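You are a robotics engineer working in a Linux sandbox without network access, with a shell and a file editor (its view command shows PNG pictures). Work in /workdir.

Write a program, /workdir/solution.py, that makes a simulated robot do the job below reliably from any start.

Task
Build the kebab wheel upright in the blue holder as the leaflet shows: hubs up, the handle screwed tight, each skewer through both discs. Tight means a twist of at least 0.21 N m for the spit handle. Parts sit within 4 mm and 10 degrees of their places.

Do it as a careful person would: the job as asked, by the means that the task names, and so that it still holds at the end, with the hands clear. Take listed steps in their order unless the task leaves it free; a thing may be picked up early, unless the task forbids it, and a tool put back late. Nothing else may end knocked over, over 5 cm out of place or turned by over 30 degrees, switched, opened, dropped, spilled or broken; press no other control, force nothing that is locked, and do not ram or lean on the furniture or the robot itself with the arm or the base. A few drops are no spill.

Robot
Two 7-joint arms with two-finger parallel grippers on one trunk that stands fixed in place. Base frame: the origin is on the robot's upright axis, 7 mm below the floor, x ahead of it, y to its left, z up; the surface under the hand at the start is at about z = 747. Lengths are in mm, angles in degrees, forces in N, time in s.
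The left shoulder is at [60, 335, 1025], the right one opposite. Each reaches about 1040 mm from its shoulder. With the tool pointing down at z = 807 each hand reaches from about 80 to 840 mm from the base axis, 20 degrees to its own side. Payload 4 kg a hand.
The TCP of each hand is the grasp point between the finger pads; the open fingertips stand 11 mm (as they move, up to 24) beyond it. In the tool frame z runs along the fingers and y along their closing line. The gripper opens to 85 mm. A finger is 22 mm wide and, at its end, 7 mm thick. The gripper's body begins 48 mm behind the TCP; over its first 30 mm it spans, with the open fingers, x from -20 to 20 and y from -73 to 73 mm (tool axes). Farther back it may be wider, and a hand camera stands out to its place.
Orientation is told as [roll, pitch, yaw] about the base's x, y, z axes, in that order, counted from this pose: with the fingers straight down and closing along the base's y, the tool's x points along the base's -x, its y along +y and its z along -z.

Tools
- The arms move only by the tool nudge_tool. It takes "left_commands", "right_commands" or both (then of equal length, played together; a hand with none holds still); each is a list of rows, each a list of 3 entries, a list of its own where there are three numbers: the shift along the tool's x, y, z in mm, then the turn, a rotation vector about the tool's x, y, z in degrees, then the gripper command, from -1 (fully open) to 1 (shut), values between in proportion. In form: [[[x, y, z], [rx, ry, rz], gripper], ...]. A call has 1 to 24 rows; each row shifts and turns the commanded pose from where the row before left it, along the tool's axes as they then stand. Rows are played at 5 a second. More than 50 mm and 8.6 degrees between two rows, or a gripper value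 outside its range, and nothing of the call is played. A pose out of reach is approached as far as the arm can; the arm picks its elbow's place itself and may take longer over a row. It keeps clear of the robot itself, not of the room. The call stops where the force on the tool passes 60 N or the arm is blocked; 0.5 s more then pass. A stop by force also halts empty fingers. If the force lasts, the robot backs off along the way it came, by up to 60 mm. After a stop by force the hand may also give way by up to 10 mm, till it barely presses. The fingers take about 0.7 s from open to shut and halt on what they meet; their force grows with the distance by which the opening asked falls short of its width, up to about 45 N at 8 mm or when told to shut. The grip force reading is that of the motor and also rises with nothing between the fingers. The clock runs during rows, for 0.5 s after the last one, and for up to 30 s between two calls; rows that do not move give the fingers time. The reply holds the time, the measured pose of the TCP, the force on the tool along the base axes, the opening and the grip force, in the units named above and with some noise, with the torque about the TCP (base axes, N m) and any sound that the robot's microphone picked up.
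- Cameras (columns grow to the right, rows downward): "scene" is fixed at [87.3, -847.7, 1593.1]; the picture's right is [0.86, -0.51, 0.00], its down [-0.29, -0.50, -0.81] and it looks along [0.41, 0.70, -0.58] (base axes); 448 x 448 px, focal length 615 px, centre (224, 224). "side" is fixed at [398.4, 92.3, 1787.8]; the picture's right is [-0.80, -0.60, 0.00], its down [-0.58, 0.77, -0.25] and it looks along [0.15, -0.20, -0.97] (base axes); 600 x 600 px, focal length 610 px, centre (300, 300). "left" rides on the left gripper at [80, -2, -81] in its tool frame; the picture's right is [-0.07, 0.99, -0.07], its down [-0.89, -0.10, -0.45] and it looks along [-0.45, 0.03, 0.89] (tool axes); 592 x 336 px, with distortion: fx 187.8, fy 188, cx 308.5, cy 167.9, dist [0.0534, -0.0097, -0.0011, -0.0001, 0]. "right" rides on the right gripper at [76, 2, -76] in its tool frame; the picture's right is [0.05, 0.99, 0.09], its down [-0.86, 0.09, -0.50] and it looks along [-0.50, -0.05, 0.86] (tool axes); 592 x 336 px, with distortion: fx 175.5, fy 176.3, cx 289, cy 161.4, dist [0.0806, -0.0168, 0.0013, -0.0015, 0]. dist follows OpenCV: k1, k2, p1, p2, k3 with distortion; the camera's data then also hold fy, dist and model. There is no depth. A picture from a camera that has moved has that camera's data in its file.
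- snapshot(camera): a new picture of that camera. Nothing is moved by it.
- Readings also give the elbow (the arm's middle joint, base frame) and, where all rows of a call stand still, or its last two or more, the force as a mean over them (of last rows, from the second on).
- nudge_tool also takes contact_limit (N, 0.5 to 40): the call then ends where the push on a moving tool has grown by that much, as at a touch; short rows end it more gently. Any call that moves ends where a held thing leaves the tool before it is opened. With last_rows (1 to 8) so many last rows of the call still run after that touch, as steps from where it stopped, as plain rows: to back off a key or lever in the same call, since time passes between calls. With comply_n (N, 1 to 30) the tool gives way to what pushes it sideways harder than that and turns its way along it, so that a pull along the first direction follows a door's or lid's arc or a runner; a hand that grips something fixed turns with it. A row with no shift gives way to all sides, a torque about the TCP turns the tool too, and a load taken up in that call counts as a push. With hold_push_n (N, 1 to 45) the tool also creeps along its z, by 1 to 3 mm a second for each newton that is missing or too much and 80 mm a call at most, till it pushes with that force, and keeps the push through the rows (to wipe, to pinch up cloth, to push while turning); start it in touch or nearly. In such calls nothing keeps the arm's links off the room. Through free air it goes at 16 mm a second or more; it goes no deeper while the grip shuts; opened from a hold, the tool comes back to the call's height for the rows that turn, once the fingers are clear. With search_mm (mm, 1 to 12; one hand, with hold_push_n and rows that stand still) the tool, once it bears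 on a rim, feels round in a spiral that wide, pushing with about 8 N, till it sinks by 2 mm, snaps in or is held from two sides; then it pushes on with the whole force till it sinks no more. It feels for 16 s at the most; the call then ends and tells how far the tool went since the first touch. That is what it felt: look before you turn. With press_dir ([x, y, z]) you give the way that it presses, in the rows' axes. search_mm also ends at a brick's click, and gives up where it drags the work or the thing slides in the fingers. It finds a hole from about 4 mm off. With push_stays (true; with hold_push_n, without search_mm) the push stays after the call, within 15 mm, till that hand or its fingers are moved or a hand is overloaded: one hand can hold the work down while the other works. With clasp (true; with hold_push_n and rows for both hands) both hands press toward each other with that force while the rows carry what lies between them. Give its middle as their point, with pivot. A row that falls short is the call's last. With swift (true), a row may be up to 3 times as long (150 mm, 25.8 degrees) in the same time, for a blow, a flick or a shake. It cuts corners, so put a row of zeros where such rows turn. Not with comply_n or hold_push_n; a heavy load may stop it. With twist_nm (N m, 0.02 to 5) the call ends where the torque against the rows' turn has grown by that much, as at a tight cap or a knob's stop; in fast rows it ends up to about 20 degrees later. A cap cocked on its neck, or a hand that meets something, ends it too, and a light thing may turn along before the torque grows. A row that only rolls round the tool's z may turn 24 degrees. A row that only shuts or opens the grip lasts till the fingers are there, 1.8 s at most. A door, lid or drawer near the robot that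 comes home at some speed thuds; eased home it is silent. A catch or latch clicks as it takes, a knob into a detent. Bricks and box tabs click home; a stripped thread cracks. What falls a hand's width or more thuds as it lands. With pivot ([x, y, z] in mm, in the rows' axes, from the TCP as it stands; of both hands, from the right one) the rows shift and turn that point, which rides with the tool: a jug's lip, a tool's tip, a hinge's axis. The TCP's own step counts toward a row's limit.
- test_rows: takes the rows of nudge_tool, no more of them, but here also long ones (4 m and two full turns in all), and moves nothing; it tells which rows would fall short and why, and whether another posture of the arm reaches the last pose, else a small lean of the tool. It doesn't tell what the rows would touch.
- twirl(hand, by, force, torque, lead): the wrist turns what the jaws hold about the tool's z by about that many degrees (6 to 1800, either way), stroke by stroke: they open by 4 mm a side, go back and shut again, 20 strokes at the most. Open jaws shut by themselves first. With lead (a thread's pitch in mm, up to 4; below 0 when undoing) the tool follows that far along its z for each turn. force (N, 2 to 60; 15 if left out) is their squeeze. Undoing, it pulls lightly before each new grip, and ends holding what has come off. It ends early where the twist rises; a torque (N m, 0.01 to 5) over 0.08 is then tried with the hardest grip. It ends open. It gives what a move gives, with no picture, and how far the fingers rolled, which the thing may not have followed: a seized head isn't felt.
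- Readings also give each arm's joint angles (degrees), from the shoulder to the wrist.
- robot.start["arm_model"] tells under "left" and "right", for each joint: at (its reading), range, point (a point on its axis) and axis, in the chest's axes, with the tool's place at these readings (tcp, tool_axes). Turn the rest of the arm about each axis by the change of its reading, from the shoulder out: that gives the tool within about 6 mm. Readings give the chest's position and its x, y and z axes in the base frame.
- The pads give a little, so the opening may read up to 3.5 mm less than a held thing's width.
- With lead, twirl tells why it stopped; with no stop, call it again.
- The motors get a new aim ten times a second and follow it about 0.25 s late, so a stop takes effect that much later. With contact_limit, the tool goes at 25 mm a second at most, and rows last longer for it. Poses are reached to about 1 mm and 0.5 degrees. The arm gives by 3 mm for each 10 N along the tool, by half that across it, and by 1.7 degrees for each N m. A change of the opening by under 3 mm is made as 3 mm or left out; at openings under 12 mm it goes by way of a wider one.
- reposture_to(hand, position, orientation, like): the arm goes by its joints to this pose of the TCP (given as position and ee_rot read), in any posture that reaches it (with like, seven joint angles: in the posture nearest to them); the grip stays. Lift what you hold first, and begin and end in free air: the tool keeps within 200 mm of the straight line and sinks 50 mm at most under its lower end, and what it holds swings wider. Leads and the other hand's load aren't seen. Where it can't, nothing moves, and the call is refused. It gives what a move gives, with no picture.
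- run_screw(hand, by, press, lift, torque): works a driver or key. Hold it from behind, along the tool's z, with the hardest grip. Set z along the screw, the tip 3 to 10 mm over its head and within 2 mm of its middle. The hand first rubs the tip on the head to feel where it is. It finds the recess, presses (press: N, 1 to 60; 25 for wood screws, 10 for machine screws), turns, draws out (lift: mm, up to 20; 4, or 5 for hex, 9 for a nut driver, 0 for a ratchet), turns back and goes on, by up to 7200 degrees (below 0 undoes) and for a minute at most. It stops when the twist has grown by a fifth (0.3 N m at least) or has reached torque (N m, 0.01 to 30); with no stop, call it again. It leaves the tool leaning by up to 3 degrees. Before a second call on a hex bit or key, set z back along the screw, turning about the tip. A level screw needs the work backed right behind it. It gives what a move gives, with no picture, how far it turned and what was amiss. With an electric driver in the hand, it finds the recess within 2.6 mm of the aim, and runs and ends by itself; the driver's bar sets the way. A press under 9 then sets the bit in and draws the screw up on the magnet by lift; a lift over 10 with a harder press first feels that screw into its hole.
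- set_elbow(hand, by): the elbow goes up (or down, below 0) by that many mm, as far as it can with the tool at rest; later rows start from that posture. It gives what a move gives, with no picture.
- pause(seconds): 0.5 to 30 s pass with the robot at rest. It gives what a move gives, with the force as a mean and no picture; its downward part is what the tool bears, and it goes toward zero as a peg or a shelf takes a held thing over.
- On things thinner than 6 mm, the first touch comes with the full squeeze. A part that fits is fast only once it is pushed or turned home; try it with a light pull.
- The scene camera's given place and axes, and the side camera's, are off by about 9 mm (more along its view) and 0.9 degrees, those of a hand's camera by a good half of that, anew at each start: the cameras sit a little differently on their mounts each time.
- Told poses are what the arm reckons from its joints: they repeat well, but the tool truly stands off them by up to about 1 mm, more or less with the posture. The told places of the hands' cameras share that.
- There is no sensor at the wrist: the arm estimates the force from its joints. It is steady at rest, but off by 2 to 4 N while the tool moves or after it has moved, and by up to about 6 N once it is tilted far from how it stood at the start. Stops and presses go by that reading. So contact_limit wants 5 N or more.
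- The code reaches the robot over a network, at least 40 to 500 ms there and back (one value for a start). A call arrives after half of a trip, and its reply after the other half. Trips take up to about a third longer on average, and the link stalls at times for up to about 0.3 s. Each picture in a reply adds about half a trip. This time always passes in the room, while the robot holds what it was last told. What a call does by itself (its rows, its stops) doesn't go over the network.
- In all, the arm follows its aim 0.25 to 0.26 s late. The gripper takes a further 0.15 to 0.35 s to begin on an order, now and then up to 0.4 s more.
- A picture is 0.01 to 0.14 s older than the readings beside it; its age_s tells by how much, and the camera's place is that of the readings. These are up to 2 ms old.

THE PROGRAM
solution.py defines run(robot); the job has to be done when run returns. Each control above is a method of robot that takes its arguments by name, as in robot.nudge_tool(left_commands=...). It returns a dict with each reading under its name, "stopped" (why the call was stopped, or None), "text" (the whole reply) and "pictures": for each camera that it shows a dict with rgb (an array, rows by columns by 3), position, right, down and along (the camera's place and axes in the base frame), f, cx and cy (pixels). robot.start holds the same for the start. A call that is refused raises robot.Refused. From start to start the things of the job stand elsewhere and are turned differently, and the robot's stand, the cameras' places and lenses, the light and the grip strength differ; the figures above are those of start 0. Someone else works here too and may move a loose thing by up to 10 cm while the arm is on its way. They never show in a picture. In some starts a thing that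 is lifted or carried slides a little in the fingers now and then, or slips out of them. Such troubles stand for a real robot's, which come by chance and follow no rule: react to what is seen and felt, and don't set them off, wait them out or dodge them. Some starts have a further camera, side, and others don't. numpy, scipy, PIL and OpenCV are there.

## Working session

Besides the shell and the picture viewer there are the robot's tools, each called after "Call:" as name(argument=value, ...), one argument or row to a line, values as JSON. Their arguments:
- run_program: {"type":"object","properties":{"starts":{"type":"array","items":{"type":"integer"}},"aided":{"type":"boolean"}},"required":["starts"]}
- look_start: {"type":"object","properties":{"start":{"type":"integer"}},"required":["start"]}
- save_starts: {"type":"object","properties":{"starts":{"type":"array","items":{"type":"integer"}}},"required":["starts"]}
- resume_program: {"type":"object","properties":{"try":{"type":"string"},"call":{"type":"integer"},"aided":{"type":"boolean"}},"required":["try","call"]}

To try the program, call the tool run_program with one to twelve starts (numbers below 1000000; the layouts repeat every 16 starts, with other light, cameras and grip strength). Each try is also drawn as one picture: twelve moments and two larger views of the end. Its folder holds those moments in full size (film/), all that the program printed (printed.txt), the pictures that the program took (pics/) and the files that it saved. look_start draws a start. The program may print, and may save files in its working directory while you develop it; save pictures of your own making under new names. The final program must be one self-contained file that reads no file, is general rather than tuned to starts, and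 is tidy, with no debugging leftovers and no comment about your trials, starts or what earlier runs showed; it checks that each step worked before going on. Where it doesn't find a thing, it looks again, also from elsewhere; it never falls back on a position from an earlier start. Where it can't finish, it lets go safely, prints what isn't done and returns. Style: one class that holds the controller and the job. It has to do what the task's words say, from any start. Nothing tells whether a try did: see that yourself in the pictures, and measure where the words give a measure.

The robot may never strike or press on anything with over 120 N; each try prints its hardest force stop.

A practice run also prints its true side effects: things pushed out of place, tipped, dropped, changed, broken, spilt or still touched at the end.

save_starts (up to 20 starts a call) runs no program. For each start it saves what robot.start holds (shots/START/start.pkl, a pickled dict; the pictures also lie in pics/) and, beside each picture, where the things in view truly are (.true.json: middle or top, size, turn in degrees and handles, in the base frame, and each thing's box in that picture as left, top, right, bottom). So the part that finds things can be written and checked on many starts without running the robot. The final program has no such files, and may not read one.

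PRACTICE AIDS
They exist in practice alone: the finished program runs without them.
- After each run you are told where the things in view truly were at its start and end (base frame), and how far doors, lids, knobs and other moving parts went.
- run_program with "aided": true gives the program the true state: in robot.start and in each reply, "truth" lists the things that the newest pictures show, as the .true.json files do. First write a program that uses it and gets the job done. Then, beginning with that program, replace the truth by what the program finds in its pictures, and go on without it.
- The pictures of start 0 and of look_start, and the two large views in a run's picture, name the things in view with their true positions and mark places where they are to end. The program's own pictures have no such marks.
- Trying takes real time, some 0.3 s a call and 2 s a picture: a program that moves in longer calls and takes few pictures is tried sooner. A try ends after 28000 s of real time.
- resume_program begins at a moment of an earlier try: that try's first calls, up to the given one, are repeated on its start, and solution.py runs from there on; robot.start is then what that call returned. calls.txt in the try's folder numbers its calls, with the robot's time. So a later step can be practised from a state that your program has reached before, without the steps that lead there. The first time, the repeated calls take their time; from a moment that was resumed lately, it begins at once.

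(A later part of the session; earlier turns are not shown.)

```bash
cd /workdir && cat src/f_find.py
```

```text
    # ------------------------------------------------------------ finding things

    def overview(self, offset):
        """Views of the whole bench from above, with both cameras turned all ways."""
        views = []
        self.park_both()
        for arm in self.arms:
            for x, y, height, roll in SURVEY:
                goal = shift(np.add([x, arm.side * y, self.bench + height], offset)) @ leaning(180 + arm.side * roll, 0)
                chains = np.array([[within_reach(arm.links, shift(Z * rise) @ goal)] for rise in (0, 50)])
                with suppress(NoWay):
                    self.go(arm, chains, self.costs(arm, chains, need=15) + [0, 100])
                    views += self.look(arm)
            self.park(arm)
        return views

    def calibrate(self, views):
        """Finds the holder, and from it and the hands' own finger pads where the cameras truly sit."""
        pads = [Record(kind=OPEN_PADS, pose=np.eye(4), hand=arm.name) for arm in self.arms]
        for arm, pad in zip(self.arms, pads):
            offsets = grid(*[range(-15, 16)] * 2, range(-30, 31, 2)) @ arm.mount.pose[:3, :3].T
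            (_, seen), = snap([view for view in views if view.hand == arm.name], pad, [], [pad.pose], offsets)
            arm.mount.pose = inv(seen) @ arm.mount.pose
        before = [arm.mount.pose for arm in self.arms]
        for holder in proposals(views, HOLDER, *WORKSPACE, self.bench, 4):
            unknowns = [loosely(holder, 10, [0, 0, 5])] + [loosely(arm.mount, 2, 0.5) for arm in self.arms]
            fit(views, [holder, *pads], [], unknowns, (12, 8, 5, 3, 2))
            if agreement(views, holder, []) > 0.35:
                self.holder, self.things, self.bench = holder, [holder], holder.pose[2, 3]
                return pads, unknowns
            for arm, mount in zip(self.arms, before):
                arm.mount.pose = mount
        raise Trouble("the holder is not to be seen")

    def find(self, views, model, count=1):
        """So many things of a kind as they are laid out, or trouble."""
        found = []
        for thing in proposals(views, model, *WORKSPACE, self.bench, 2 * count + 4):
            fit(views, [thing], self.things, [loosely(thing, [3, 3, 0.3], [0, 0, 5], middle(thing))], (4, 3, 2, 2))
            found.append((agreement(views, thing, self.things), thing.pose))
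        things = [Record(kind=model, pose=pose, hand=None, views=views, place=None, haunts=[])
                  for clearness, pose in distinct(model, found, count, 50) if clearness > 0.27]
        if len(things) < count:
            raise Trouble(f"the {model.name} is not to be seen")
        self.things += things
        return things

    def take_stock(self, views):
        """Finds all the things of the job in the views."""
        pads, unknowns = self.calibrate(views)
        self.find(views, LEAFLET)
        rack, = self.find(views, RACK)
        rack.kind = BLOCK
        self.skewers = [Record(kind=SKEWER, pose=rack.pose @ shift(slot), hand=None, views=views, place=None, haunts=[])
                        for slot in SLOTS]
        self.things += self.skewers
        self.discs = sorted(self.find(views, DISC, 2), key=lambda disc: norm(middle(disc) - middle(self.holder)))
        self.sleeve, = self.find(views, SLEEVE)
        unknowns += [loosely(thing, 3, [0, 0, 3]) for thing in self.discs] + [loosely(self.sleeve, 3, 0)]
        fit(views, [self.holder, *pads, *self.discs, self.sleeve], self.things, unknowns)
        self.bench = np.mean([thing.pose[2, 3] for thing in (self.holder, *self.discs)])
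        self.rod, = self.find(views, ROD)
        self.handle, = self.find(views, HANDLE)
        for model, part in (PEG, self.sleeve), (CRADLE, self.rod):
            pose = shift([*middle(part)[:2], self.bench]) @ turn(Z * heading(part.pose[:, 2]))
            self.things.append(Record(kind=model, pose=pose, hand=None))
        for cloud in patches(views, CLUTTER, self.things, *(rack.pose[:3, 3] + BEYOND_RACK), 0.5, 35, 20):
            self.things.append(Record(kind=CLUTTER, pose=shift([*cloud.mean(0)[:2], self.bench]), hand=None))
        for skewer in self.skewers:
            self.measure(skewer, [])
        self.parts = [self.rod, self.discs[0], self.sleeve, self.discs[1], self.handle, *self.skewers]

    def survey(self):
        views = []
        for offset in SURVEY_OFFSETS:
            views += self.overview(offset)
            try:
                self.take_stock(views)
                return
            except Trouble as trouble:
                self.things, missing = [], trouble
        raise missing

    def measure(self, part, views):
        """Refines where a part rests, and returns how clearly the new views show it there."""
        twist = [1.5, 1.5, 0] if upright(part.pose) and not part.kind.period else [0, 0, 4]
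        unknowns = [loosely(part, [2, 2, 1], twist, middle(part)), *unsteady(part.views[-9:])]
        part.views = part.views[-9:] + views
        fit(part.views, [part], self.things, unknowns, (5, 4, 3, 2, 2))
        return agreement(views, part, self.things)

    def in_the_way(self, arm, ignore):
        """What may block the view of the arm's camera."""
        return [(thing.kind.solids, thing.pose, 2) for thing in self.resting(ignore) + self.hand(self.other(arm))]

    def vantages(self, arm, spots, dislike, extra, ignore):
        """Poses from which the hand's camera sees the spots, and their costs; dislike rates directions to it."""
        poses, aims = self.outlooks
        centre, poses = np.mean(spots, 0), poses.copy()
        poses[:, :3, 3] = centre - np.einsum("nij,nj->ni", poses[:, :3, :3], moved(arm.mount.pose, aims))
        eyes = poses @ arm.mount.pose
        seen = np.einsum("nki,nij->nkj", spots - eyes[:, None, :3, 3], eyes[:, :3, :3])
        offside = abs(seen[..., :2] / np.maximum(seen[..., 2:], 1) - [0, -0.12]) / [0.85, 0.5]
        costs = strain(arm.links, poses) + dislike(unit(eyes[:, :3, 3] - centre)) + aims[:, 2] / 40 \
            + 2 * offside.max((1, 2)) ** 6 + norm(turn_of(poses @ inv(self.tool(arm))), axis=1) / 150
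        best = np.argsort(costs + 100 * (poses[:, 2, 3] < self.bench + HEADROOM))[:4000]
        rough = self.room(arm, carried(poses[best], gripper(FULLY_OPEN).balls[7::25]), extra=extra)[0]
        best = best[np.argsort(rough < 15, kind="stable")[:400]]
        poses, eyes, blockers = poses[best], eyes[best], self.in_the_way(arm, ignore)
        costs = costs[best] + self.costs(arm, poses[:, None], FULLY_OPEN, need=15, above=HEADROOM - 5, extra=extra)
        for index in np.flatnonzero(np.isfinite(costs)):
            costs[index] += 15 * hidden(eyes[index, :3, 3], spots, blockers).mean()
        return poses, costs

    def watch(self, arms, spots, dislike, extra=(), ignore=()):
        """Brings one of these hands' cameras to where it has a good view of the spots, and returns that arm."""
        choices = {arm: self.vantages(arm, np.array(spots), dislike, extra, ignore) for arm in arms}
        arm = min(arms, key=lambda arm: choices[arm][1].min())
        self.go(arm, choices[arm][0][:, None], choices[arm][1], 60)
        return arm

    def examine(self, spots, parts, count=2):
        """Close views of the spots, which lie in these parts, from several sides."""
        views, centre = [], spots.mean(0)

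        def dislike(rays):
            return sum(10 * (rays @ unit(camera(view)[:3, 3] - centre)) ** 2 for view in views) \
                + ((rays[:, 2] - 0.65) / 0.25) ** 2

        for _ in range(count):
            arm = self.watch(self.arms, spots, dislike, ignore=parts)
            views += self.look(arm)
            self.park(arm)
        return views

    def find_bore(self):
        """Looks at the handle's free ends to learn which one has the bore."""
        handle, shades = self.handle, []
        for _ in range(2):
            handle.pose = end_over_end(handle)
            if not upright(handle.pose):
                slant = unit(0.8 * Z - handle.pose[:3, 2])
                arm = self.watch(self.arms, moved(handle.pose, ring(6, -1, 4)), lambda rays: 25 * (1 - rays @ slant),
                                 ignore=[handle])
                if self.measure(handle, self.look(arm)) < CLEAR:
                    raise self.lose(handle, "is no longer where it was")
                self.park(arm)
            shades.append(0.3 if upright(handle.pose) else bore_shade(handle.views, handle, self.things))
        if max(shades) < 0.25:
            raise Trouble("the handle's bore is not to be seen")
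        if shades[0] > shades[1]:
            handle.pose = end_over_end(handle)
        self.bore_known = True

    def lose(self, part, why):
        """Forgets where the part is, and returns the trouble to raise."""
        self.things.remove(part)
        part.place, self.headroom = None, BLIND_HEADROOM
        self.bore_known &= part is not self.handle
        return Trouble(f"the {part.kind.name} {why}")

    def plausible(self, part, pose):
        """Whether the part could rest so: on the bench or on a known thing, and not where a twin of it is."""
        heart = part.kind.spots.mean(0)
        height = moved(pose, part.kind.points)[:, 2].min() - self.bench
        gap = clearance(carried([pose], part.kind.balls), self.things)[0]
        return height > -2.5 and min(height, gap) < 8 and (gap > -6 or upright(pose)) and all(
            norm(moved(pose - twin.pose, heart)) > 10 for twin in self.things if twin.kind is part.kind)

    def weigh(self, views, part, poses):
        """Fits a lost part from each pose, freely and flat on the bench, and returns the best plausible results."""
        flat = [laid_flat(part.kind, pose, self.bench) for pose in poses]
        found = refit(views, part, self.things, poses, lambda part: loosely(part, 3, 5, middle(part))) \
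            + refit(views, part, self.things, flat, lambda part: loosely(part, [3, 3, 0], [0, 0, 5], middle(part)))
        return distinct(part.kind, [result for result in found if self.plausible(part, result[1])], 3, 30)

    def clues(self, views, part, low, high):
        """Where the views suggest a lost part: where it came from or was going to, or on patches of its colour."""
        poses = []
        for place in part.haunts:
            offsets = grid([-2, 0, 2], [-2, 0, 2], np.arange(-8, place.travel + 3, 2))
            poses.append(snap(views, part, self.things, [seat_of(place)], offsets)[0][1])
        for cloud in patches(views, part.kind, self.things, [*low, self.bench + 3], [*high, self.bench + 240]):
            nearest = best_views(views, cloud.mean(0), 5)
            poses += home_in(nearest, part, poses_on(nearest, part.kind, cloud, self.chance), (12, 12, 6, 3),
                             self.chance)[:2]
        return [pose for _, pose in self.weigh(views, part, poses)]

    def confirm(self, part, pose):
        """Has a close look at whether the part lies there, and measures it if so."""
        part.pose, self.headroom = pose, HEADROOM
        stand_in = Record(kind=part.kind, pose=pose, hand=None)
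        self.things.append(stand_in)
        try:
            part.views = self.examine(moved(pose, part.kind.spots), [stand_in])
        finally:
            self.things.remove(stand_in)
        poses = home_in(part.views, part, [pose, end_over_end(part)], (10, 5, 2), self.chance)
        for clearness, part.pose in self.weigh(part.views, part, [pose, *poses[:5]])[:1]:
            if clearness > 0.3:
                self.things.append(part)
                return True
        self.headroom = BLIND_HEADROOM
        return False

    def refind(self, part):
        """Looks for a part that has been moved or has fallen: round where it was last, then all over the bench."""
        last, views = middle(part)[:2], []
        for offset, reach in zip(SURVEY_OFFSETS, (170, 350, 600)):
            views += self.overview(offset)
            corners = np.clip([last - reach, last + reach], *BENCH_TOP)
            if any(self.confirm(part, pose) for pose in self.clues(views, part, *corners)):
                part.pose = squared(part, self.bench)
                part.place = next((place for place in part.haunts if place.targets and sits(part, place)), None)
                return
        raise Trouble(f"the {part.kind.name} is not to be found")
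```

```bash
cd /workdir && cat src/h_job.py src/z_run.py
```

```text
    # ------------------------------------------------------------ screwing the handle

    def stroke(self, grasping, angle, step=7.5):
        """The path on which the hand, from its grasp, screws the handle down by an angle."""
        axis, centre = self.discs[1].pose[:3, 2], moved(grasping, SCREW_PINCH)
        return [shift(-axis * PITCH * part / 360) @ turn(-axis * part, centre) @ grasping
                for part in np.arange(0, angle + 1, step)]

    def reach_handle(self):
        """Brings a hand over the handle on its stud. Returns the arm, its grasp on two flats and its stroke."""
        handle, options = self.handle, []
        standing = frame(seat_of(handle.place)[:3, 3], self.discs[1].pose[:3, 2], handle.pose[:3, 0])
        for arm, tilt, angle in itertools.product(self.arms, range(-30, 41, 10), (180, 135, 90, 45)):
            grasps = spun(standing, HANDLE) @ shift(Z * 27) @ leaning(0, tilt) @ shift(-SCREW_PINCH)
            chains = np.array([[shift(Z * 45) @ grasp, *self.stroke(grasp, angle + 15, 15)] for grasp in grasps])
            costs = self.costs(arm, chains, SCREW_OPENING, ignore=[handle, self.rod])
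            options += [(cost + abs(tilt) / 5 + 500 / angle, arm, chain, angle) for cost, chain in zip(costs, chains)]
        for cost, arm, chain, angle in sorted(options, key=lambda option: option[0]):
            path = np.isfinite(cost) and self.route(arm, chain)
            if path:
                self.set_opening(arm, SCREW_OPENING)
                self.follow(arm, path)
                self.watch([self.other(arm)], moved(standing, grid([0], [0], [-25, 0, 25])),
                           lambda rays: ((rays[:, 2] - 0.3) / 0.15) ** 2,
                           [Record(kind=gripper(FULLY_OPEN), pose=pose) for pose in chain], self.things)
                return arm, chain[1], angle
        raise Trouble("no hand can turn the handle")

    def grip_handle(self, arm, grasp):
        """Grips the handle where it is seen, and returns the gap that is left under it."""
        handle, disc = self.handle, self.discs[1]
        self.sight(arm, [disc, handle])
        gap = np.clip((inv(disc.pose) @ handle.pose)[2, 3] - DISC.length, 0, THREAD)
        handle.pose = frame(moved(disc.pose, Z * (DISC.length + gap)), disc.pose[:3, 2], handle.pose[:3, 0])
        grasping = shift(moved(handle.pose, Z * 27) - moved(grasp, SCREW_PINCH)) @ grasp
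        self.settle(arm, grasping, 0.8, 2)
        self.set_opening(arm, 0)
        if abs(self.width(arm) - HANDLE.width) > 5:
            self.set_opening(arm, SCREW_OPENING)
            raise self.lose(handle, "is not on its stud")
        return gap

    def torque(self, arm):
        """The torque that the hand feels against screwing the handle down."""
        return self.discs[1].pose[:3, 2] @ self.reading[arm.name + "_wrist_torque"]

    def tighten(self, arm, enough):
        """Turns on by one flat in small steps, or till the torque is enough. Returns the greatest steady torque."""
        felt, steady = [], 0.0
        for pose in self.stroke(self.tool(arm), HANDLE.period, 3)[1:]:
            self.follow(arm, glide(self.tool(arm), pose))
            felt.append(self.torque(arm))
            steady = max(steady, sum(felt[-4:]) / 4)
            if steady > enough:
                break
        return steady

    def screw_handle(self):
        """Runs the handle down its thread stroke by stroke, then tightens it.

        The twist counts only as far as it is felt both while turning and as the fingers let go of it.
        """
        arm, grasp, angle = self.reach_handle()
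        idle, wanted, snug = [], WELL_TIGHT, False
        for turned_so_far in range(0, 14 * 360, angle):
            gap, twist = self.grip_handle(arm, grasp), 0.0
            path = self.stroke(self.tool(arm), angle)
            if snug:
                twist = self.tighten(arm, np.mean(idle) + wanted) - np.mean(idle)
                snug = twist > 0.75 * TIGHT
            elif self.play(arm, path, twist_nm=WELL_TIGHT) or turned_so_far > 360 * THREAD / PITCH:
                snug = gap < 2
            end, loaded = self.tool(arm), self.torque(arm)
            self.handle.pose = end @ inv(path[0]) @ self.handle.pose
            self.set_opening(arm, SCREW_OPENING)
            idle.append(self.torque(arm))
            self.twist = min(twist, loaded - idle[-1]) * (twist > wanted)
            if self.twist > TIGHT:
                break
            if twist and snug:
                wanted -= (wanted - TIGHT) / 4
            back = path[norm(turn_of(path @ inv(end)), axis=1).argmin()::-1]
            self.follow(arm, through([self.tool(arm), *back], swing=8.4))
        self.follow(arm, glide(self.tool(arm), self.tool(arm) @ shift(-Z * 45), stride=9))
        if gap > 2:
            raise Trouble("the handle doesn't screw down")
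        self.handle.place = atop(self.discs[1], DISC.length, 0)

    # ------------------------------------------------------------ the job

    def future_wheel(self):
        return [Record(kind=model, pose=self.holder.pose @ shift(Z * (SOCKET_FLOOR + height)))
                for model, height in ((ROD, 0), (DISC, COLLAR_TOP), (DISC, SLEEVE_TOP))]

    def fit_rod(self):
        """Stands the rod in the holder, having moved aside what could not be taken once the wheel stands."""
        wheel = self.future_wheel()
        for part, height in (self.handle, SLEEVE_TOP + DISC.length + THREAD), (self.discs[1], SLEEVE_TOP):
            placing = self.placing_costs(part, atop(wheel[0], height, ROD.length - height))
            if self.hardship(part, part.pose, placing, wheel) > 15 + 2 * self.setbacks and self.setbacks < 4:
                self.shift_aside(part, placing)
                self.park_both()
        self.install(self.rod, atop(self.holder, SOCKET_FLOOR, SOCKET_MOUTH - SOCKET_FLOOR))

    def fit_skewer(self):
        """Threads a stray skewer where it goes best, or else one into the hardest of the free holes."""
        loose = [skewer for skewer in self.skewers if not skewer.place]
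        taken = [skewer.place.hole for skewer in self.skewers if skewer.place]
        holes = [Record(base=self.discs[1], hole=hole, travel=SKEWER_SHAFT, targets=self.discs)
                 for hole in range(6) if hole not in taken]
        tables = {hole: self.placing_costs(loose[0], hole) for hole in holes}
        strays = [skewer for skewer in loose if skewer.haunts or not upright(skewer.pose)]
        if strays and self.setbacks < 4:
            skewer = strays[0]
            hole = min(holes, key=lambda hole: (self.hardship(skewer, skewer.pose, tables[hole]), -len(tables[hole])))
        else:
            hole = max(holes, key=lambda hole: (clearance(carried([seat_of(hole)], SKEWER.balls), strays)[0] > 3,
                                                min(tables[hole].values(), default=0)))
            skewer = min(loose, key=lambda skewer: self.hardship(skewer, skewer.pose, tables[hole]))
        self.install(skewer, hole)

    def inspect(self):
        """Looks the finished wheel over from three sides."""
        views = self.examine(moved(self.holder.pose, lathe((46, 70), (46, 240), sides=6)), self.parts, 3)
        fit(views, self.parts, self.things, unsteady(views), (6, 4, 3, 2))
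        for part in self.parts[1:]:
            part.pose = matching(seat_of(part.place), part.pose, part.kind)
            if part.kind is DISC:
                self.track(views, part)
            fit(views, [part], self.things, [self.leeway(part)], (4, 3, 2, 2))
            if agreement(views, part, self.things) < 0.2 or not sits(part, part.place, 6):
                if part in self.skewers:
                    raise self.lose(part, "is not seen in its place")
                raise Trouble(f"the {part.kind.name} is not seen in its place")
        self.inspected = True

    def to_do(self):
        """The steps that are left, in the leaflet's order, by name."""
        if not self.parts:
            return {"find the parts and build the wheel": self.survey}
        steps = {} if self.rod.place else {"stand the rod in the holder": self.fit_rod}
        for name, part, place in (
                ("lower disc", self.discs[0], atop(self.rod, COLLAR_TOP, ROD.length - COLLAR_TOP)),
                ("sleeve", self.sleeve, atop(self.rod, HUB_TOP, ROD.length - HUB_TOP)),
                ("upper disc", self.discs[1], atop(self.sleeve, SLEEVE.length, ROD.length - SLEEVE_TOP)),
                ("handle", self.handle, atop(self.discs[1], DISC.length + THREAD, THREAD))):
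            if not part.place:
                steps[f"put on the {name}"] = partial(self.install, part, place)
        if not self.handle.place or self.handle.place.travel:
            steps["screw the handle tight"] = self.screw_handle
        loose = sum(not skewer.place for skewer in self.skewers)
        if loose:
            steps[f"thread {loose} of the skewers"] = self.fit_skewer
        if not self.inspected:
            steps["check the wheel"] = self.inspect
        return steps

    def get_ready(self):
        """Gets both hands empty and out of the way, and finds again what has been lost."""
        for arm in self.arms:
            if arm.load:
                self.park(self.other(arm))
                self.put(arm, arm.load.haunts[self.setbacks % 2] if self.setbacks < 5 else self.resting_place(arm))
        self.park_both()
        for part in self.parts:
            if part not in self.things:
                self.refind(part)
            elif part.place and self.setbacks > 1:
                part.pose = matching(seat_of(part.place), part.pose, part.kind)
        if self.parts:
            self.headroom = HEADROOM
            if not self.bore_known:
                self.find_bore()

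    def stand_back(self):
        """Lowers what is still held till it rests, lets go, and takes the hands away."""
        for arm in self.arms:
            if arm.load:
                drop = self.bench - self.tool(arm)[2, 3]
                with suppress(Trouble):
                    self.play(arm, glide(self.tool(arm), shift(Z * drop) @ self.tool(arm), stride=5), contact_limit=7)
            if arm.load:
                self.let_go(arm)
        for arm in self.arms * 2:
            with suppress(Trouble):
                self.park(arm)

    def build(self):
        for _ in range(MOST_STEPS):
            if not self.to_do() or self.setbacks == MOST_SETBACKS:
                break
            try:
                self.get_ready()
                next(iter(self.to_do().values()))()
                self.setbacks = 0
            except (Trouble, self.robot.Refused) as trouble:
                print(f"Setback: {trouble}")
                self.setbacks += 1
        self.stand_back()
        left = [*self.to_do()] + (["make sure that the handle is tight"] if self.twist < TIGHT else [])
        print("Not done: " + "; ".join(left) if left else f"The wheel is built; its handle took {self.twist:.2f} N m.")


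def run(robot):
    KebabWheel(robot).build()
```

```bash
cd /workdir && cat src/g_hand.py
```

```text
    # ------------------------------------------------------------ following parts by sight

    def leeway(self, thing):
        """How far a thing may be off since it was last seen, as an unknown for fit."""
        if thing.hand:
            return loosely(thing, [3, 0.7, 3], [2, 4, 2], thing.pinch)
        if thing is self.holder:
            return loosely(thing, 0.7, 0)
        if thing is self.rod:
            return loosely(thing, [0.7, 0.7, 1], 1, moved(thing.pose, Z * 20))
        return loosely(thing, [2, 2, 1], [1, 1, 5 if thing.kind is DISC else 0.3], middle(thing))

    def track(self, views, thing):
        """Follows a thing that may have slid in the fingers, rolled or swung. Returns whether it has."""
        steps, before = np.arange(-27, 28, 1.5), thing.pose
        (stayed, _), = refit(views, thing, self.things, [before], self.leeway)
        found = [(max(stayed + 0.04, 0.3), before)]
        if thing.hand or stayed < 0.42:
            axis, pivot = (Y, thing.pinch) if thing.hand else (Z, middle(thing))
            offsets = grid(*([0] if along else steps for along in axis))
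            rivals = snap(views, thing, self.things, [turn(axis * swing, pivot) @ before for swing in steps], offsets,
                          count=5)
            rivals = refit(views, thing, self.things, [pose for _, pose in rivals], self.leeway)
            found += [(clearness, pose) for clearness, pose in rivals if not thing.hand or pinched(thing, pose)]
        (_, thing.pose), = distinct(thing.kind, found, 1, 0)
        return thing.pose is not before

    def sight(self, arm, targets):
        """Measures the targets and the held part, if any, with both cameras, as far as they are clearly seen."""
        views = self.look(arm, self.other(arm))
        fitted, unknowns = [], unsteady(views[1:])
        for thing in targets + [arm.load] * bool(arm.load):
            if thing.hand or thing.kind in (DISC, HANDLE) or not upright(thing.pose):
                self.track(views, thing)
            fitted.append(thing)
            unknowns.append(self.leeway(thing))
            fit(views, fitted, self.things, unknowns, (4, 3, 2, 2))
        for thing, unknown in zip(fitted, unknowns[1:]):
            if agreement(views, thing, self.things) < BY_CHANCE:
                thing.pose = unknown.start
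        return views

    # ------------------------------------------------------------ picking up

    def placing_costs(self, part, place, choices=None):
        """For each choice of arm and hold that will do, how hard it is to put the part in the place."""
        table = {}
        for arm, way in itertools.product(self.arms, HOLDS[part.kind]) if choices is None else choices:
            chains = lower_to(seat_of(place) @ way.poses, place.travel)
            costs = self.costs(arm, chains, way.width + LET_GO, ignore=[part])
            for index in np.argsort(costs)[:6]:
                if np.isfinite(costs[index]) and windings(arm.links, self.joints(arm), chains[index]):
                    table[arm, way] = way.dislike + costs[index]
                    break
        return table

    def threaded(self, part, pose):
        """How far the part, in a pose, has to be drawn along its axis to come free of what it stands in."""
        if not upright(pose) or pose[2, 3] + part.kind.length < self.bench + 70:
            return 0
        lifts = np.arange(0, 250, 5)
        balls = carried([pose @ shift(Z * lift) for lift in lifts], part.kind.balls)
        return lifts[np.argmax(clearance(balls, [thing for thing in self.things if thing is not part]) > 6)]

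    def grasps(self, part, pose, placing, extra=()):
        """The grasps by which the part can be taken from a pose and placed, the best first."""
        origin, options = anywhere(pose, self.threaded(part, pose)), []
        for (arm, way), onward in placing.items():
            costs = self.costs(arm, reach_for(origin, way.poses), way.width + part.kind.slack,
                               ignore=[part], extra=extra)
            options += [Record(cost=cost + onward, arm=arm, way=way, pose=grasp, width=way.width, origin=origin)
                        for cost, grasp in zip(costs, way.poses) if np.isfinite(cost)]
        return sorted(options, key=lambda option: option.cost)

    def hardship(self, *how):
        return min([grasp.cost for grasp in self.grasps(*how)], default=np.inf)

    def approach(self, part, placing):
        """Brings a hand in front of the part for the best grasp that has a free way, and returns that grasp."""
        for grasp in self.grasps(part, part.pose, placing)[:30]:
            arm = grasp.arm
            arm.opening = grasp.width + part.kind.slack
            path = self.route(arm, reach_for(grasp.origin, grasp.pose))
            if path:
                self.set_opening(arm, arm.opening)
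                self.follow(arm, path)
                return grasp
            arm.opening = FULLY_OPEN
        return None

    def take(self, part, grasp, place):
        """Looks at the part once more, grips it and lifts it clear, to go to a place."""
        arm, views = grasp.arm, self.look(grasp.arm)
        if not grasp.origin.travel and self.track(views, part):
            part.views = []
        if self.measure(part, views) < CLEAR or not sits(part, grasp.origin, 6):
            raise self.lose(part, "is no longer where it was")
        part.haunts = [anywhere(part.pose, grasp.origin.travel), place]
        start, near, grasping, lifted = reach_for(part.haunts[0], grasp.pose)
        self.follow(arm, through([self.tool(arm), start, near @ shift(-Z * 10)], stride=10), rest=0)
        self.play(arm, glide(self.tool(arm), grasping, stride=5), contact_limit=10)
        if norm(self.tool(arm)[:3, 3] - grasping[:3, 3]) < 4:
            self.set_opening(arm, 0)
        if abs(self.width(arm) - grasp.width) > 4:
            self.set_opening(arm, grasp.width + part.kind.slack)
            self.follow(arm, glide(self.tool(arm), start, stride=8))
            raise self.lose(part, "was not between the fingers")
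        part.pose, part.hand, arm.load = inv(self.tool(arm)) @ part.pose, arm.name, part
        part.width, part.pinch = grasp.width, Z * (fingertip(grasp.width) - 7)
        part.pose = shift(-Y * moved(part.pose @ grasp.pose, part.pinch)[1]) @ part.pose
        self.follow(arm, glide(self.tool(arm), lifted, stride=8), contact_limit=18)
        if not grasp.origin.travel:
            ways = [Z, -lifted[:3, 2]] + [toward(azimuth, 15) for azimuth in range(0, 360, 45)]
            exits = np.array([[shift(way * length) @ lifted for length in (10, 20, 30, 40)] for way in ways])
            costs = self.costs(arm, exits)
            if np.isfinite(costs.min()):
                self.follow(arm, list(exits[np.argmin(costs - 2 * np.dot(ways, Z))]))

    def free_spots(self, part):
        """Poses in which to leave the part on the bench, well clear of all else; a disc is to end with its hub up."""
        attitudes = [TOPPLING_DISC] if part.kind is DISC and part.pose[2, 2] < 0 else part.kind.attitudes
        rests = [pose for rest in attitudes for pose in turned(rest, 1 if upright(rest) else 360, 45)]
        spots = grid(range(360, 641, 40), range(-60, 341, 40), [self.bench])
        others, poses = self.resting([part]) + self.future_wheel(), []
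        for rest in rests:
            balls = carried([shift(spot) @ rest for spot in spots], part.kind.balls[::4] + [0, 0, 0, 55])
            costs = norm(spots - middle(part), axis=1) + abs(spots[:, 0] - 500) - 8 * clearance(balls, others)
            poses += [shift(spot) @ rest for spot in spots[np.argsort(costs)[:3]]]
        return poses

    def resting_place(self, arm):
        """The place on the bench where the hand can best leave what it holds."""
        def cost(pose):
            chains = lower_to(spun(pose, arm.load.kind) @ inv(arm.load.pose), 0)
            return self.costs(arm, chains, arm.load.width + LET_GO, above=-2).min()

        return anywhere(min(self.free_spots(self.hand(arm)[1]), key=cost))

    def shift_aside(self, part, placing):
        """Puts the part down where it can be taken as it has to be held."""
        wheel, ways = self.future_wheel(), HOLDS[part.kind] + LOOSE_HOLDS[part.kind]
        grasps = self.grasps(part, part.pose, {(arm, way): way.dislike for arm in self.arms for way in ways})
        choices = [*dict.fromkeys((grasp.arm, grasp.way) for grasp in grasps)][:16]

        def dislike(pose):
            return self.hardship(part, laid_flat(part.kind, pose, self.bench), placing, wheel) \
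                + min(strain(arm.links, pose @ way.poses).min() for arm, way in choices)

        for pose in sorted(self.free_spots(part) if choices else [], key=dislike)[:15]:
            grasp = self.approach(part, self.placing_costs(part, anywhere(pose), choices))
            if grasp:
                self.take(part, grasp, anywhere(pose))
                self.put(grasp.arm, anywhere(pose))
                part.pose = squared(part, self.bench)
                return
        if self.setbacks == 5:
            raise self.lose(part, "needs another look")
        raise Trouble(f"no hand can take the {part.kind.name}")

    def install(self, part, place):
        """Takes the part in a hold that suits the place, if need be after moving it, and puts it there."""
        for _ in range(3):
            placing = self.placing_costs(part, place)
            if not placing:
                break
            grasp = self.approach(part, placing)
            if grasp:
                self.take(part, grasp, place)
                self.put(grasp.arm, place)
                return
            self.shift_aside(part, placing)
            self.park_both()
        raise Trouble(f"no hand can bring the {part.kind.name} to its place")

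    # ------------------------------------------------------------ putting in place

    def unload(self, arm):
        part = arm.load
        part.pose, part.hand, part.views, arm.load = self.tool(arm) @ part.pose, None, [], None
        return part

    def let_go(self, arm):
        with suppress(Trouble):
            self.set_opening(arm, self.unload(arm).width + LET_GO)
            self.follow(arm, glide(self.tool(arm), self.tool(arm) @ shift(-Z * 45), stride=9))

    def bring(self, arm, place):
        """Holds the part over its place, with the other hand's camera looking on from the side."""
        part, seat = arm.load, seat_of(place)
        spots = seat[:3, 3] + np.outer([10, place.travel + 2, place.travel + 12, place.travel + 45], Z)
        chains = lower_to(spun(seat, part.kind) @ inv(part.pose), place.travel)
        eyes, blockers = (chains[:, 0] @ arm.mount.pose)[:, :3, 3], self.in_the_way(arm, place.targets)
        costs = self.costs(arm, chains, part.width + LET_GO, need=-2, above=-2)
        index = self.go(arm, chains, costs + [hidden(eye, spots[1:], blockers).sum() for eye in eyes])
        if place.travel:
            own = unit((eyes[index] - seat[:3, 3])[:2])
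            way_down = [Record(kind=gripper(round(part.width + LET_GO)), pose=pose) for pose in chains[index]]
            self.watch([self.other(arm)], spots,
                       lambda rays: 10 * (unit(rays[:, :2]) @ own) ** 2 + ((rays[:, 2] - 0.45) / 0.2) ** 2,
                       way_down, [self.rod])

    def over(self, arm, place):
        """The held part's nearest pose on its seat, the way up from there, and how far up that way the part is."""
        held = self.tool(arm) @ arm.load.pose
        seat = matching(seat_of(place), held, arm.load.kind)
        up = seat[:3, 2] if place.travel else Z
        return seat, up, (held - seat)[:3, 3] @ up

    def line_up(self, arm, place, dither):
        """Brings the held part by sight to just above where it enters its place."""
        part, level = arm.load, place.travel + 7
        for attempt in range(5):
            self.sight(arm, place.targets)
            seat, up, height = self.over(arm, place)
            aligned = seat @ dither @ inv(part.pose)
            error = inv(self.tool(arm) @ part.pose) @ shift(up * height) @ seat @ dither
            if abs(height - level) < 4 and norm(error[:3, 3]) < 1.2 + attempt / 4 and norm(turn_of(error)[:2]) < 2:
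                break
            self.settle(arm, shift(up * max(height, level)) @ aligned, 1.2, 1)
            self.play(arm, glide(self.tool(arm), shift(up * level) @ aligned, stride=6), contact_limit=9)
        self.settle(arm, shift(up * (level - 3)) @ aligned)

    def lower(self, arm, place, push):
        """Lowers the held part till it meets so much force, and returns how far it then is from its seat."""
        _, up, height = self.over(arm, place)
        levels = [height]
        while levels[-1] > -6:
            levels.append(levels[-1] - (7 if 12 < levels[-1] < place.travel - 8 else 2.5))
        touched = self.play(arm, [shift(up * (level - height)) @ self.tool(arm) for level in levels[1:]],
                            contact_limit=push)
        if not touched or abs(self.over(arm, place)[2]) > SEATED:
            self.sight(arm, place.targets)
        return self.over(arm, place)[2]

    def insert(self, arm, place):
        """Lowers the held part onto its seat; where it catches, it is drawn back and offered a little differently."""
        for attempt, spin in enumerate((0, 0, 4, -4, 12, -12)):
            aside = toward(self.chance.uniform(0, 360)) * attempt / 2
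            self.line_up(arm, place, shift(aside) @ turn(Z * spin * bool(arm.load.kind in (ROD, DISC))))
            for push in 9, 12, 15:
                height = self.lower(arm, place, push + attempt)
                if height < SEATED + 2 * (not place.travel):
                    return
                if height > place.travel - 4:
                    break
            above = shift(self.over(arm, place)[1] * max(place.travel + 7 - height, 7)) @ self.tool(arm)
            self.follow(arm, glide(self.tool(arm), above, stride=6), contact_limit=25)
        raise Trouble(f"the {arm.load.kind.name} doesn't go into its place")

    def put(self, arm, place):
        """Puts the held part in the place, lets go, and checks that it stays."""
        part = arm.load
        self.bring(arm, place)
        self.insert(arm, place)
        self.let_go(arm)
        if place.travel:
            part.pose = seat_of(place)
        part.views = self.sight(arm, [*place.targets, part])
        if agreement(part.views, part, self.things) < 0.2 or place.targets and not sits(part, place):
            raise self.lose(part, "is not seen in its place")
        part.place = place if place.targets else None
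```

```bash
cd /workdir && cat src/e_ctrl.py
```

```text
# ---------------------------------------------------------------- the controller and the job

BENCH_GUESS = 742.0
LEFT_WALL = 545.0
HEADROOM, BLIND_HEADROOM = 85.0, 225.0
TIGHT, WELL_TIGHT = 0.21, 0.31
MOST_STEPS, MOST_SETBACKS = 50, 9
WORKSPACE = (220, -450), (940, 450)
BENCH_TOP = (150, -650), (1000, 600)
BEYOND_RACK = (-130, -300, 20), (330, -70, 31)
SURVEY = [(430, 250, 280, 0), (560, 60, 260, 90), (680, 200, 260, 180), (650, 260, 260, 270)]
SURVEY_OFFSETS = [(0, 0, 0), (-60, 50, 30), (-30, -70, 50)]


class Trouble(Exception):
    """A step did not go as planned."""


class NoWay(Trouble):
    """No free way was found; nothing has moved."""


class KebabWheel:
    outlooks = outlooks()

    def __init__(self, robot):
        self.robot = robot
        self.reading = robot.start
        x, _, z = self.reading["chest axes"]
        chest = frame(self.reading["chest position"], z, x)
        self.arms = [Record(name=name, side=side, links=linkage(robot.start["arm_model"][name], chest),
                            opening=FULLY_OPEN, load=None) for name, side in (("left", 1), ("right", -1))]
        for arm in self.arms:
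            picture = robot.start["pictures"][arm.name]
            arm.told_mount = inv(self.tool(arm)) @ told_place(picture)
            arm.mount = Record(pose=arm.told_mount, hand=arm.name)
            arm.lens, arm.size = lens(picture), np.array(picture["rgb"].shape[1::-1])
            arm.home = shift([470, arm.side * 370, BENCH_GUESS + 330]) @ leaning(180 + arm.side * 35, 0)
        self.bench = BENCH_GUESS
        self.headroom = BLIND_HEADROOM
        self.things = []
        self.holder = self.rod = self.sleeve = self.handle = None
        self.discs, self.skewers, self.parts = [], [], []
        self.bore_known = self.inspected = False
        self.twist = 0.0
        self.setbacks = 0
        self.chance = np.random.default_rng(0)

    # ------------------------------------------------------------ readings

    def tool(self, arm):
        pose = shift(self.reading[arm.name + "_position"])
        pose[:3, :3] = Rotation.from_euler("xyz", self.reading[arm.name + "_ee_rot"], degrees=True).as_matrix()
        return pose @ turn(Y * 180)

    def joints(self, arm):
        return np.array(self.reading[arm.name + "_joint angles"], float)

    def width(self, arm):
        return float(np.clip(self.reading[arm.name + "_gripper_width"], 0, FULLY_OPEN))

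    def other(self, arm):
        return self.arms[arm is self.arms[0]]

    def look(self, *arms):
        """Views from these hands' cameras, with both hands at rest."""
        stances = {arm.name: Record(pose=self.tool(arm), opening=round(self.width(arm)), hand=None)
                   for arm in self.arms}
        return [view_of(self.robot.snapshot(camera=arm.name)["pictures"][arm.name], arm, stances) for arm in arms]

    # ------------------------------------------------------------ moving

    def limbs(self, arm, joints):
        """Balls along the upper arm and the forearm."""
        points = forward(arm.links, joints)[1]
        line = np.vstack([np.linspace(points[1], points[3], 7)[2:], np.linspace(points[3], points[5], 8)[1:]])
        return np.column_stack([line, np.full(len(line), 56.0)])

    def balls(self, arm, opening=None):
        """Balls that cover the hand, in its tool frame: empty at that opening, or else as it is, with its load."""
        balls = gripper(round(opening or arm.opening or self.width(arm))).balls
        if opening is None and arm.load:
            balls = np.vstack([balls, *carried([arm.load.pose], arm.load.kind.balls)])
        return balls

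    def resting(self, ignore):
        return [thing for thing in self.things if not thing.hand and thing not in ignore]

    def hand(self, arm):
        """The gripper and what it holds, as things in the room."""
        tool = self.tool(arm)
        return [Record(kind=gripper(round(self.width(arm))), pose=tool)] \
            + ([Record(kind=arm.load.kind, pose=tool @ arm.load.pose)] if arm.load else [])

    def room(self, arm, balls, ignore=(), extra=()):
        """For sets of balls, the gap to the things and the other arm, and the gap to the bench."""
        other = self.other(arm)
        gaps = [clearance(balls, [*self.resting(ignore), *extra]), clearance(balls, self.hand(other)) - 14,
                (LEFT_WALL - balls[..., 1] - balls[..., 3]).min(-1)]
        bulk = balls[:, balls[0, :, 3] > 3.5]
        for limb in self.limbs(other, self.joints(other)):
            gaps.append((norm(bulk[..., :3] - limb[:3], axis=-1) - bulk[..., 3]).min(-1) - limb[3] - 14)
        return np.min(gaps, 0), (balls[..., 2] - balls[..., 3]).min(-1) - self.bench

    def costs(self, arm, chains, opening=None, need=1.0, above=1.0, **scene):
        """How awkward and how tight each chain of tool poses is; infinite where it can't be done.

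        After setbacks the costs are blurred, so that other ways get their turn.
        """
        balls = self.balls(arm, opening)
        lows = (chains[..., 2, :3] @ balls[:, :3].T + chains[..., 2, 3:] - balls[:, 3]).min((1, 2))
        costs = np.where(lows < self.bench + above, np.inf, strain(arm.links, chains).max(1))
        able = np.flatnonzero(np.isfinite(costs))
        for batch in np.array_split(able, len(able) // 50 + 1) if len(able) else ():
            gaps = self.room(arm, carried(chains[batch].reshape(-1, 4, 4), balls), **scene)[0]
            gaps = gaps.reshape(len(batch), -1).min(1)
            costs[batch] += np.where(gaps < need, np.inf, 20 / np.clip(gaps, 1, 25))
        return costs + self.setbacks * self.chance.random(len(costs))

    def passable(self, arm, start, joints, path, then=()):
        """The joint angles along a path if the arm can follow it and keeps its distance, less so near the ends."""
        poses = np.array([start, *through([start, *path], stride=13, swing=4)])
        steps, rates = np.arange(len(poses)), (0.6 / (1 + self.setbacks), 4)
        for gaps, want, rate in zip(self.room(arm, carried(poses, self.balls(arm))), (14, self.headroom), rates):
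            if (gaps < np.minimum(want, np.minimum(gaps[0] + rate * steps, gaps[-1] + rate * steps[::-1])) - 2).any():
                return None
        angles = postures(arm.links, joints, [*path, *then])
        if angles and np.min(self.room(arm, np.array([self.limbs(arm, q) for q in angles[::-2]]))) > 0:
            return angles
        return None

    def wander(self, arm, start, joints):
        """A short random path: through the room, or by the joints toward an easy posture."""
        if self.chance.random() < 0.3:
            eased = joints + (EASY_POSTURE - joints) * self.chance.random(len(joints))
            return through([start] + [forward(arm.links, angles)[0] for angles in np.linspace(joints, eased, 7)[1:]])
        station = shift(self.chance.normal([-20, 0, 30], 60)) @ start @ turn(self.chance.normal(0, [25, 25, 50]))
        return glide(start, within_reach(arm.links, station))

    def route(self, arm, chain, detours=0):
        """A free path to the start of a chain of poses: straight, over what is in the way, or by random stations."""
        stations = [([self.tool(arm)], self.joints(arm))]
        for attempt in range(detours + 1):
            if attempt:
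                before, joints = stations[self.chance.integers(len(stations))]
                path = self.wander(arm, before[-1], joints)
                angles = np.isfinite(self.costs(arm, np.array([path[-1:]]), need=14, above=self.headroom)[0]) \
                    and self.passable(arm, before[-1], joints, path)
                if not angles:
                    continue
                stations.append((before + path, angles[-1]))
            before, joints = stations[-1]
            for rise, long_way in itertools.product(range(0, 351, 150 if attempt else 50),
                                                    windings(arm.links, joints, chain)):
                path = arch(arm.links, before[-1], chain[0], rise, long_way)
                if self.passable(arm, before[-1], joints, path, through(chain)):
                    return before[1:] + path
        return None

    def play(self, arm, path, rest=2, **options):
        """Plays the poses as rows and waits so many rows more. Returns why it stopped early, if it did."""
        grip = float(1 - 2 * arm.opening / FULLY_OPEN)
        poses = [self.tool(arm), *path]
        poses += poses[-1:] * rest
        steps = [inv(a) @ b for a, b in zip(poses, poses[1:])]
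        rows = [[step[:3, 3].round(3).tolist(), turn_of(step).round(4).tolist(), grip] for step in steps]
        for first in range(0, len(rows), 24):
            self.reading = self.robot.nudge_tool(**{arm.name + "_commands": rows[first:first + 24]}, **options)
            if arm.load and self.width(arm) < arm.load.width - 8:
                raise self.lose(self.unload(arm), "slipped out of the fingers")
            if self.reading["stopped"]:
                return self.reading["stopped"]
            if "out of reach" in self.reading["text"]:
                raise Trouble(f"the {arm.name} hand fell short of its way")
        return None

    def follow(self, arm, path, **options):
        stop = self.play(arm, path, **options)
        if stop:
            raise Trouble(stop)

    def settle(self, arm, goal, tolerance=0.6, tries=3):
        """Takes up what is left of the way to a goal close by."""
        for _ in range(tries):
            error = inv(self.tool(arm)) @ goal
            if norm(error[:3, 3]) < tolerance and norm(turn_of(error)) < tolerance / 2:
                return
            self.follow(arm, glide(self.tool(arm), goal, stride=6, swing=2))

    def go(self, arm, chains, costs=(0,), most=25):
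        """Goes to the start of the cheapest chain of poses that has a free way, and returns its index."""
        order = [index for index in np.argsort(costs)[:most] if np.isfinite(costs[index])]
        for index, detours in [(index, 0) for index in order] + [(index, 80) for index in order[:4]]:
            path = self.route(arm, chains[index], detours)
            if path:
                self.follow(arm, path)
                return index
        raise NoWay(f"the {arm.name} hand has no free way")

    def set_opening(self, arm, opening):
        arm.opening = float(np.clip(opening, 0, FULLY_OPEN))
        self.play(arm, [], rest=2)

    def park(self, arm):
        """Takes the empty hand home and opens it, and unwinds the arm if it has wound itself up."""
        if norm(self.tool(arm)[:3, 3] - arm.home[:3, 3]) > 15:
            self.go(arm, [[arm.home]])
        if abs(self.joints(arm) - EASY_POSTURE).max() > 35:
            with suppress(self.robot.Refused):
                self.reading = self.robot.reposture_to(
                    hand=arm.name, position=self.reading[arm.name + "_position"],
                    orientation=self.reading[arm.name + "_ee_rot"], like=EASY_POSTURE)
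        if arm.opening < FULLY_OPEN:
            self.set_opening(arm, FULLY_OPEN)

    def park_both(self):
        for arm in sorted(self.arms, key=lambda arm: -self.tool(arm)[2, 3]):
            with suppress(NoWay):
                self.park(arm)
        for arm in self.arms:
            self.park(arm)
```

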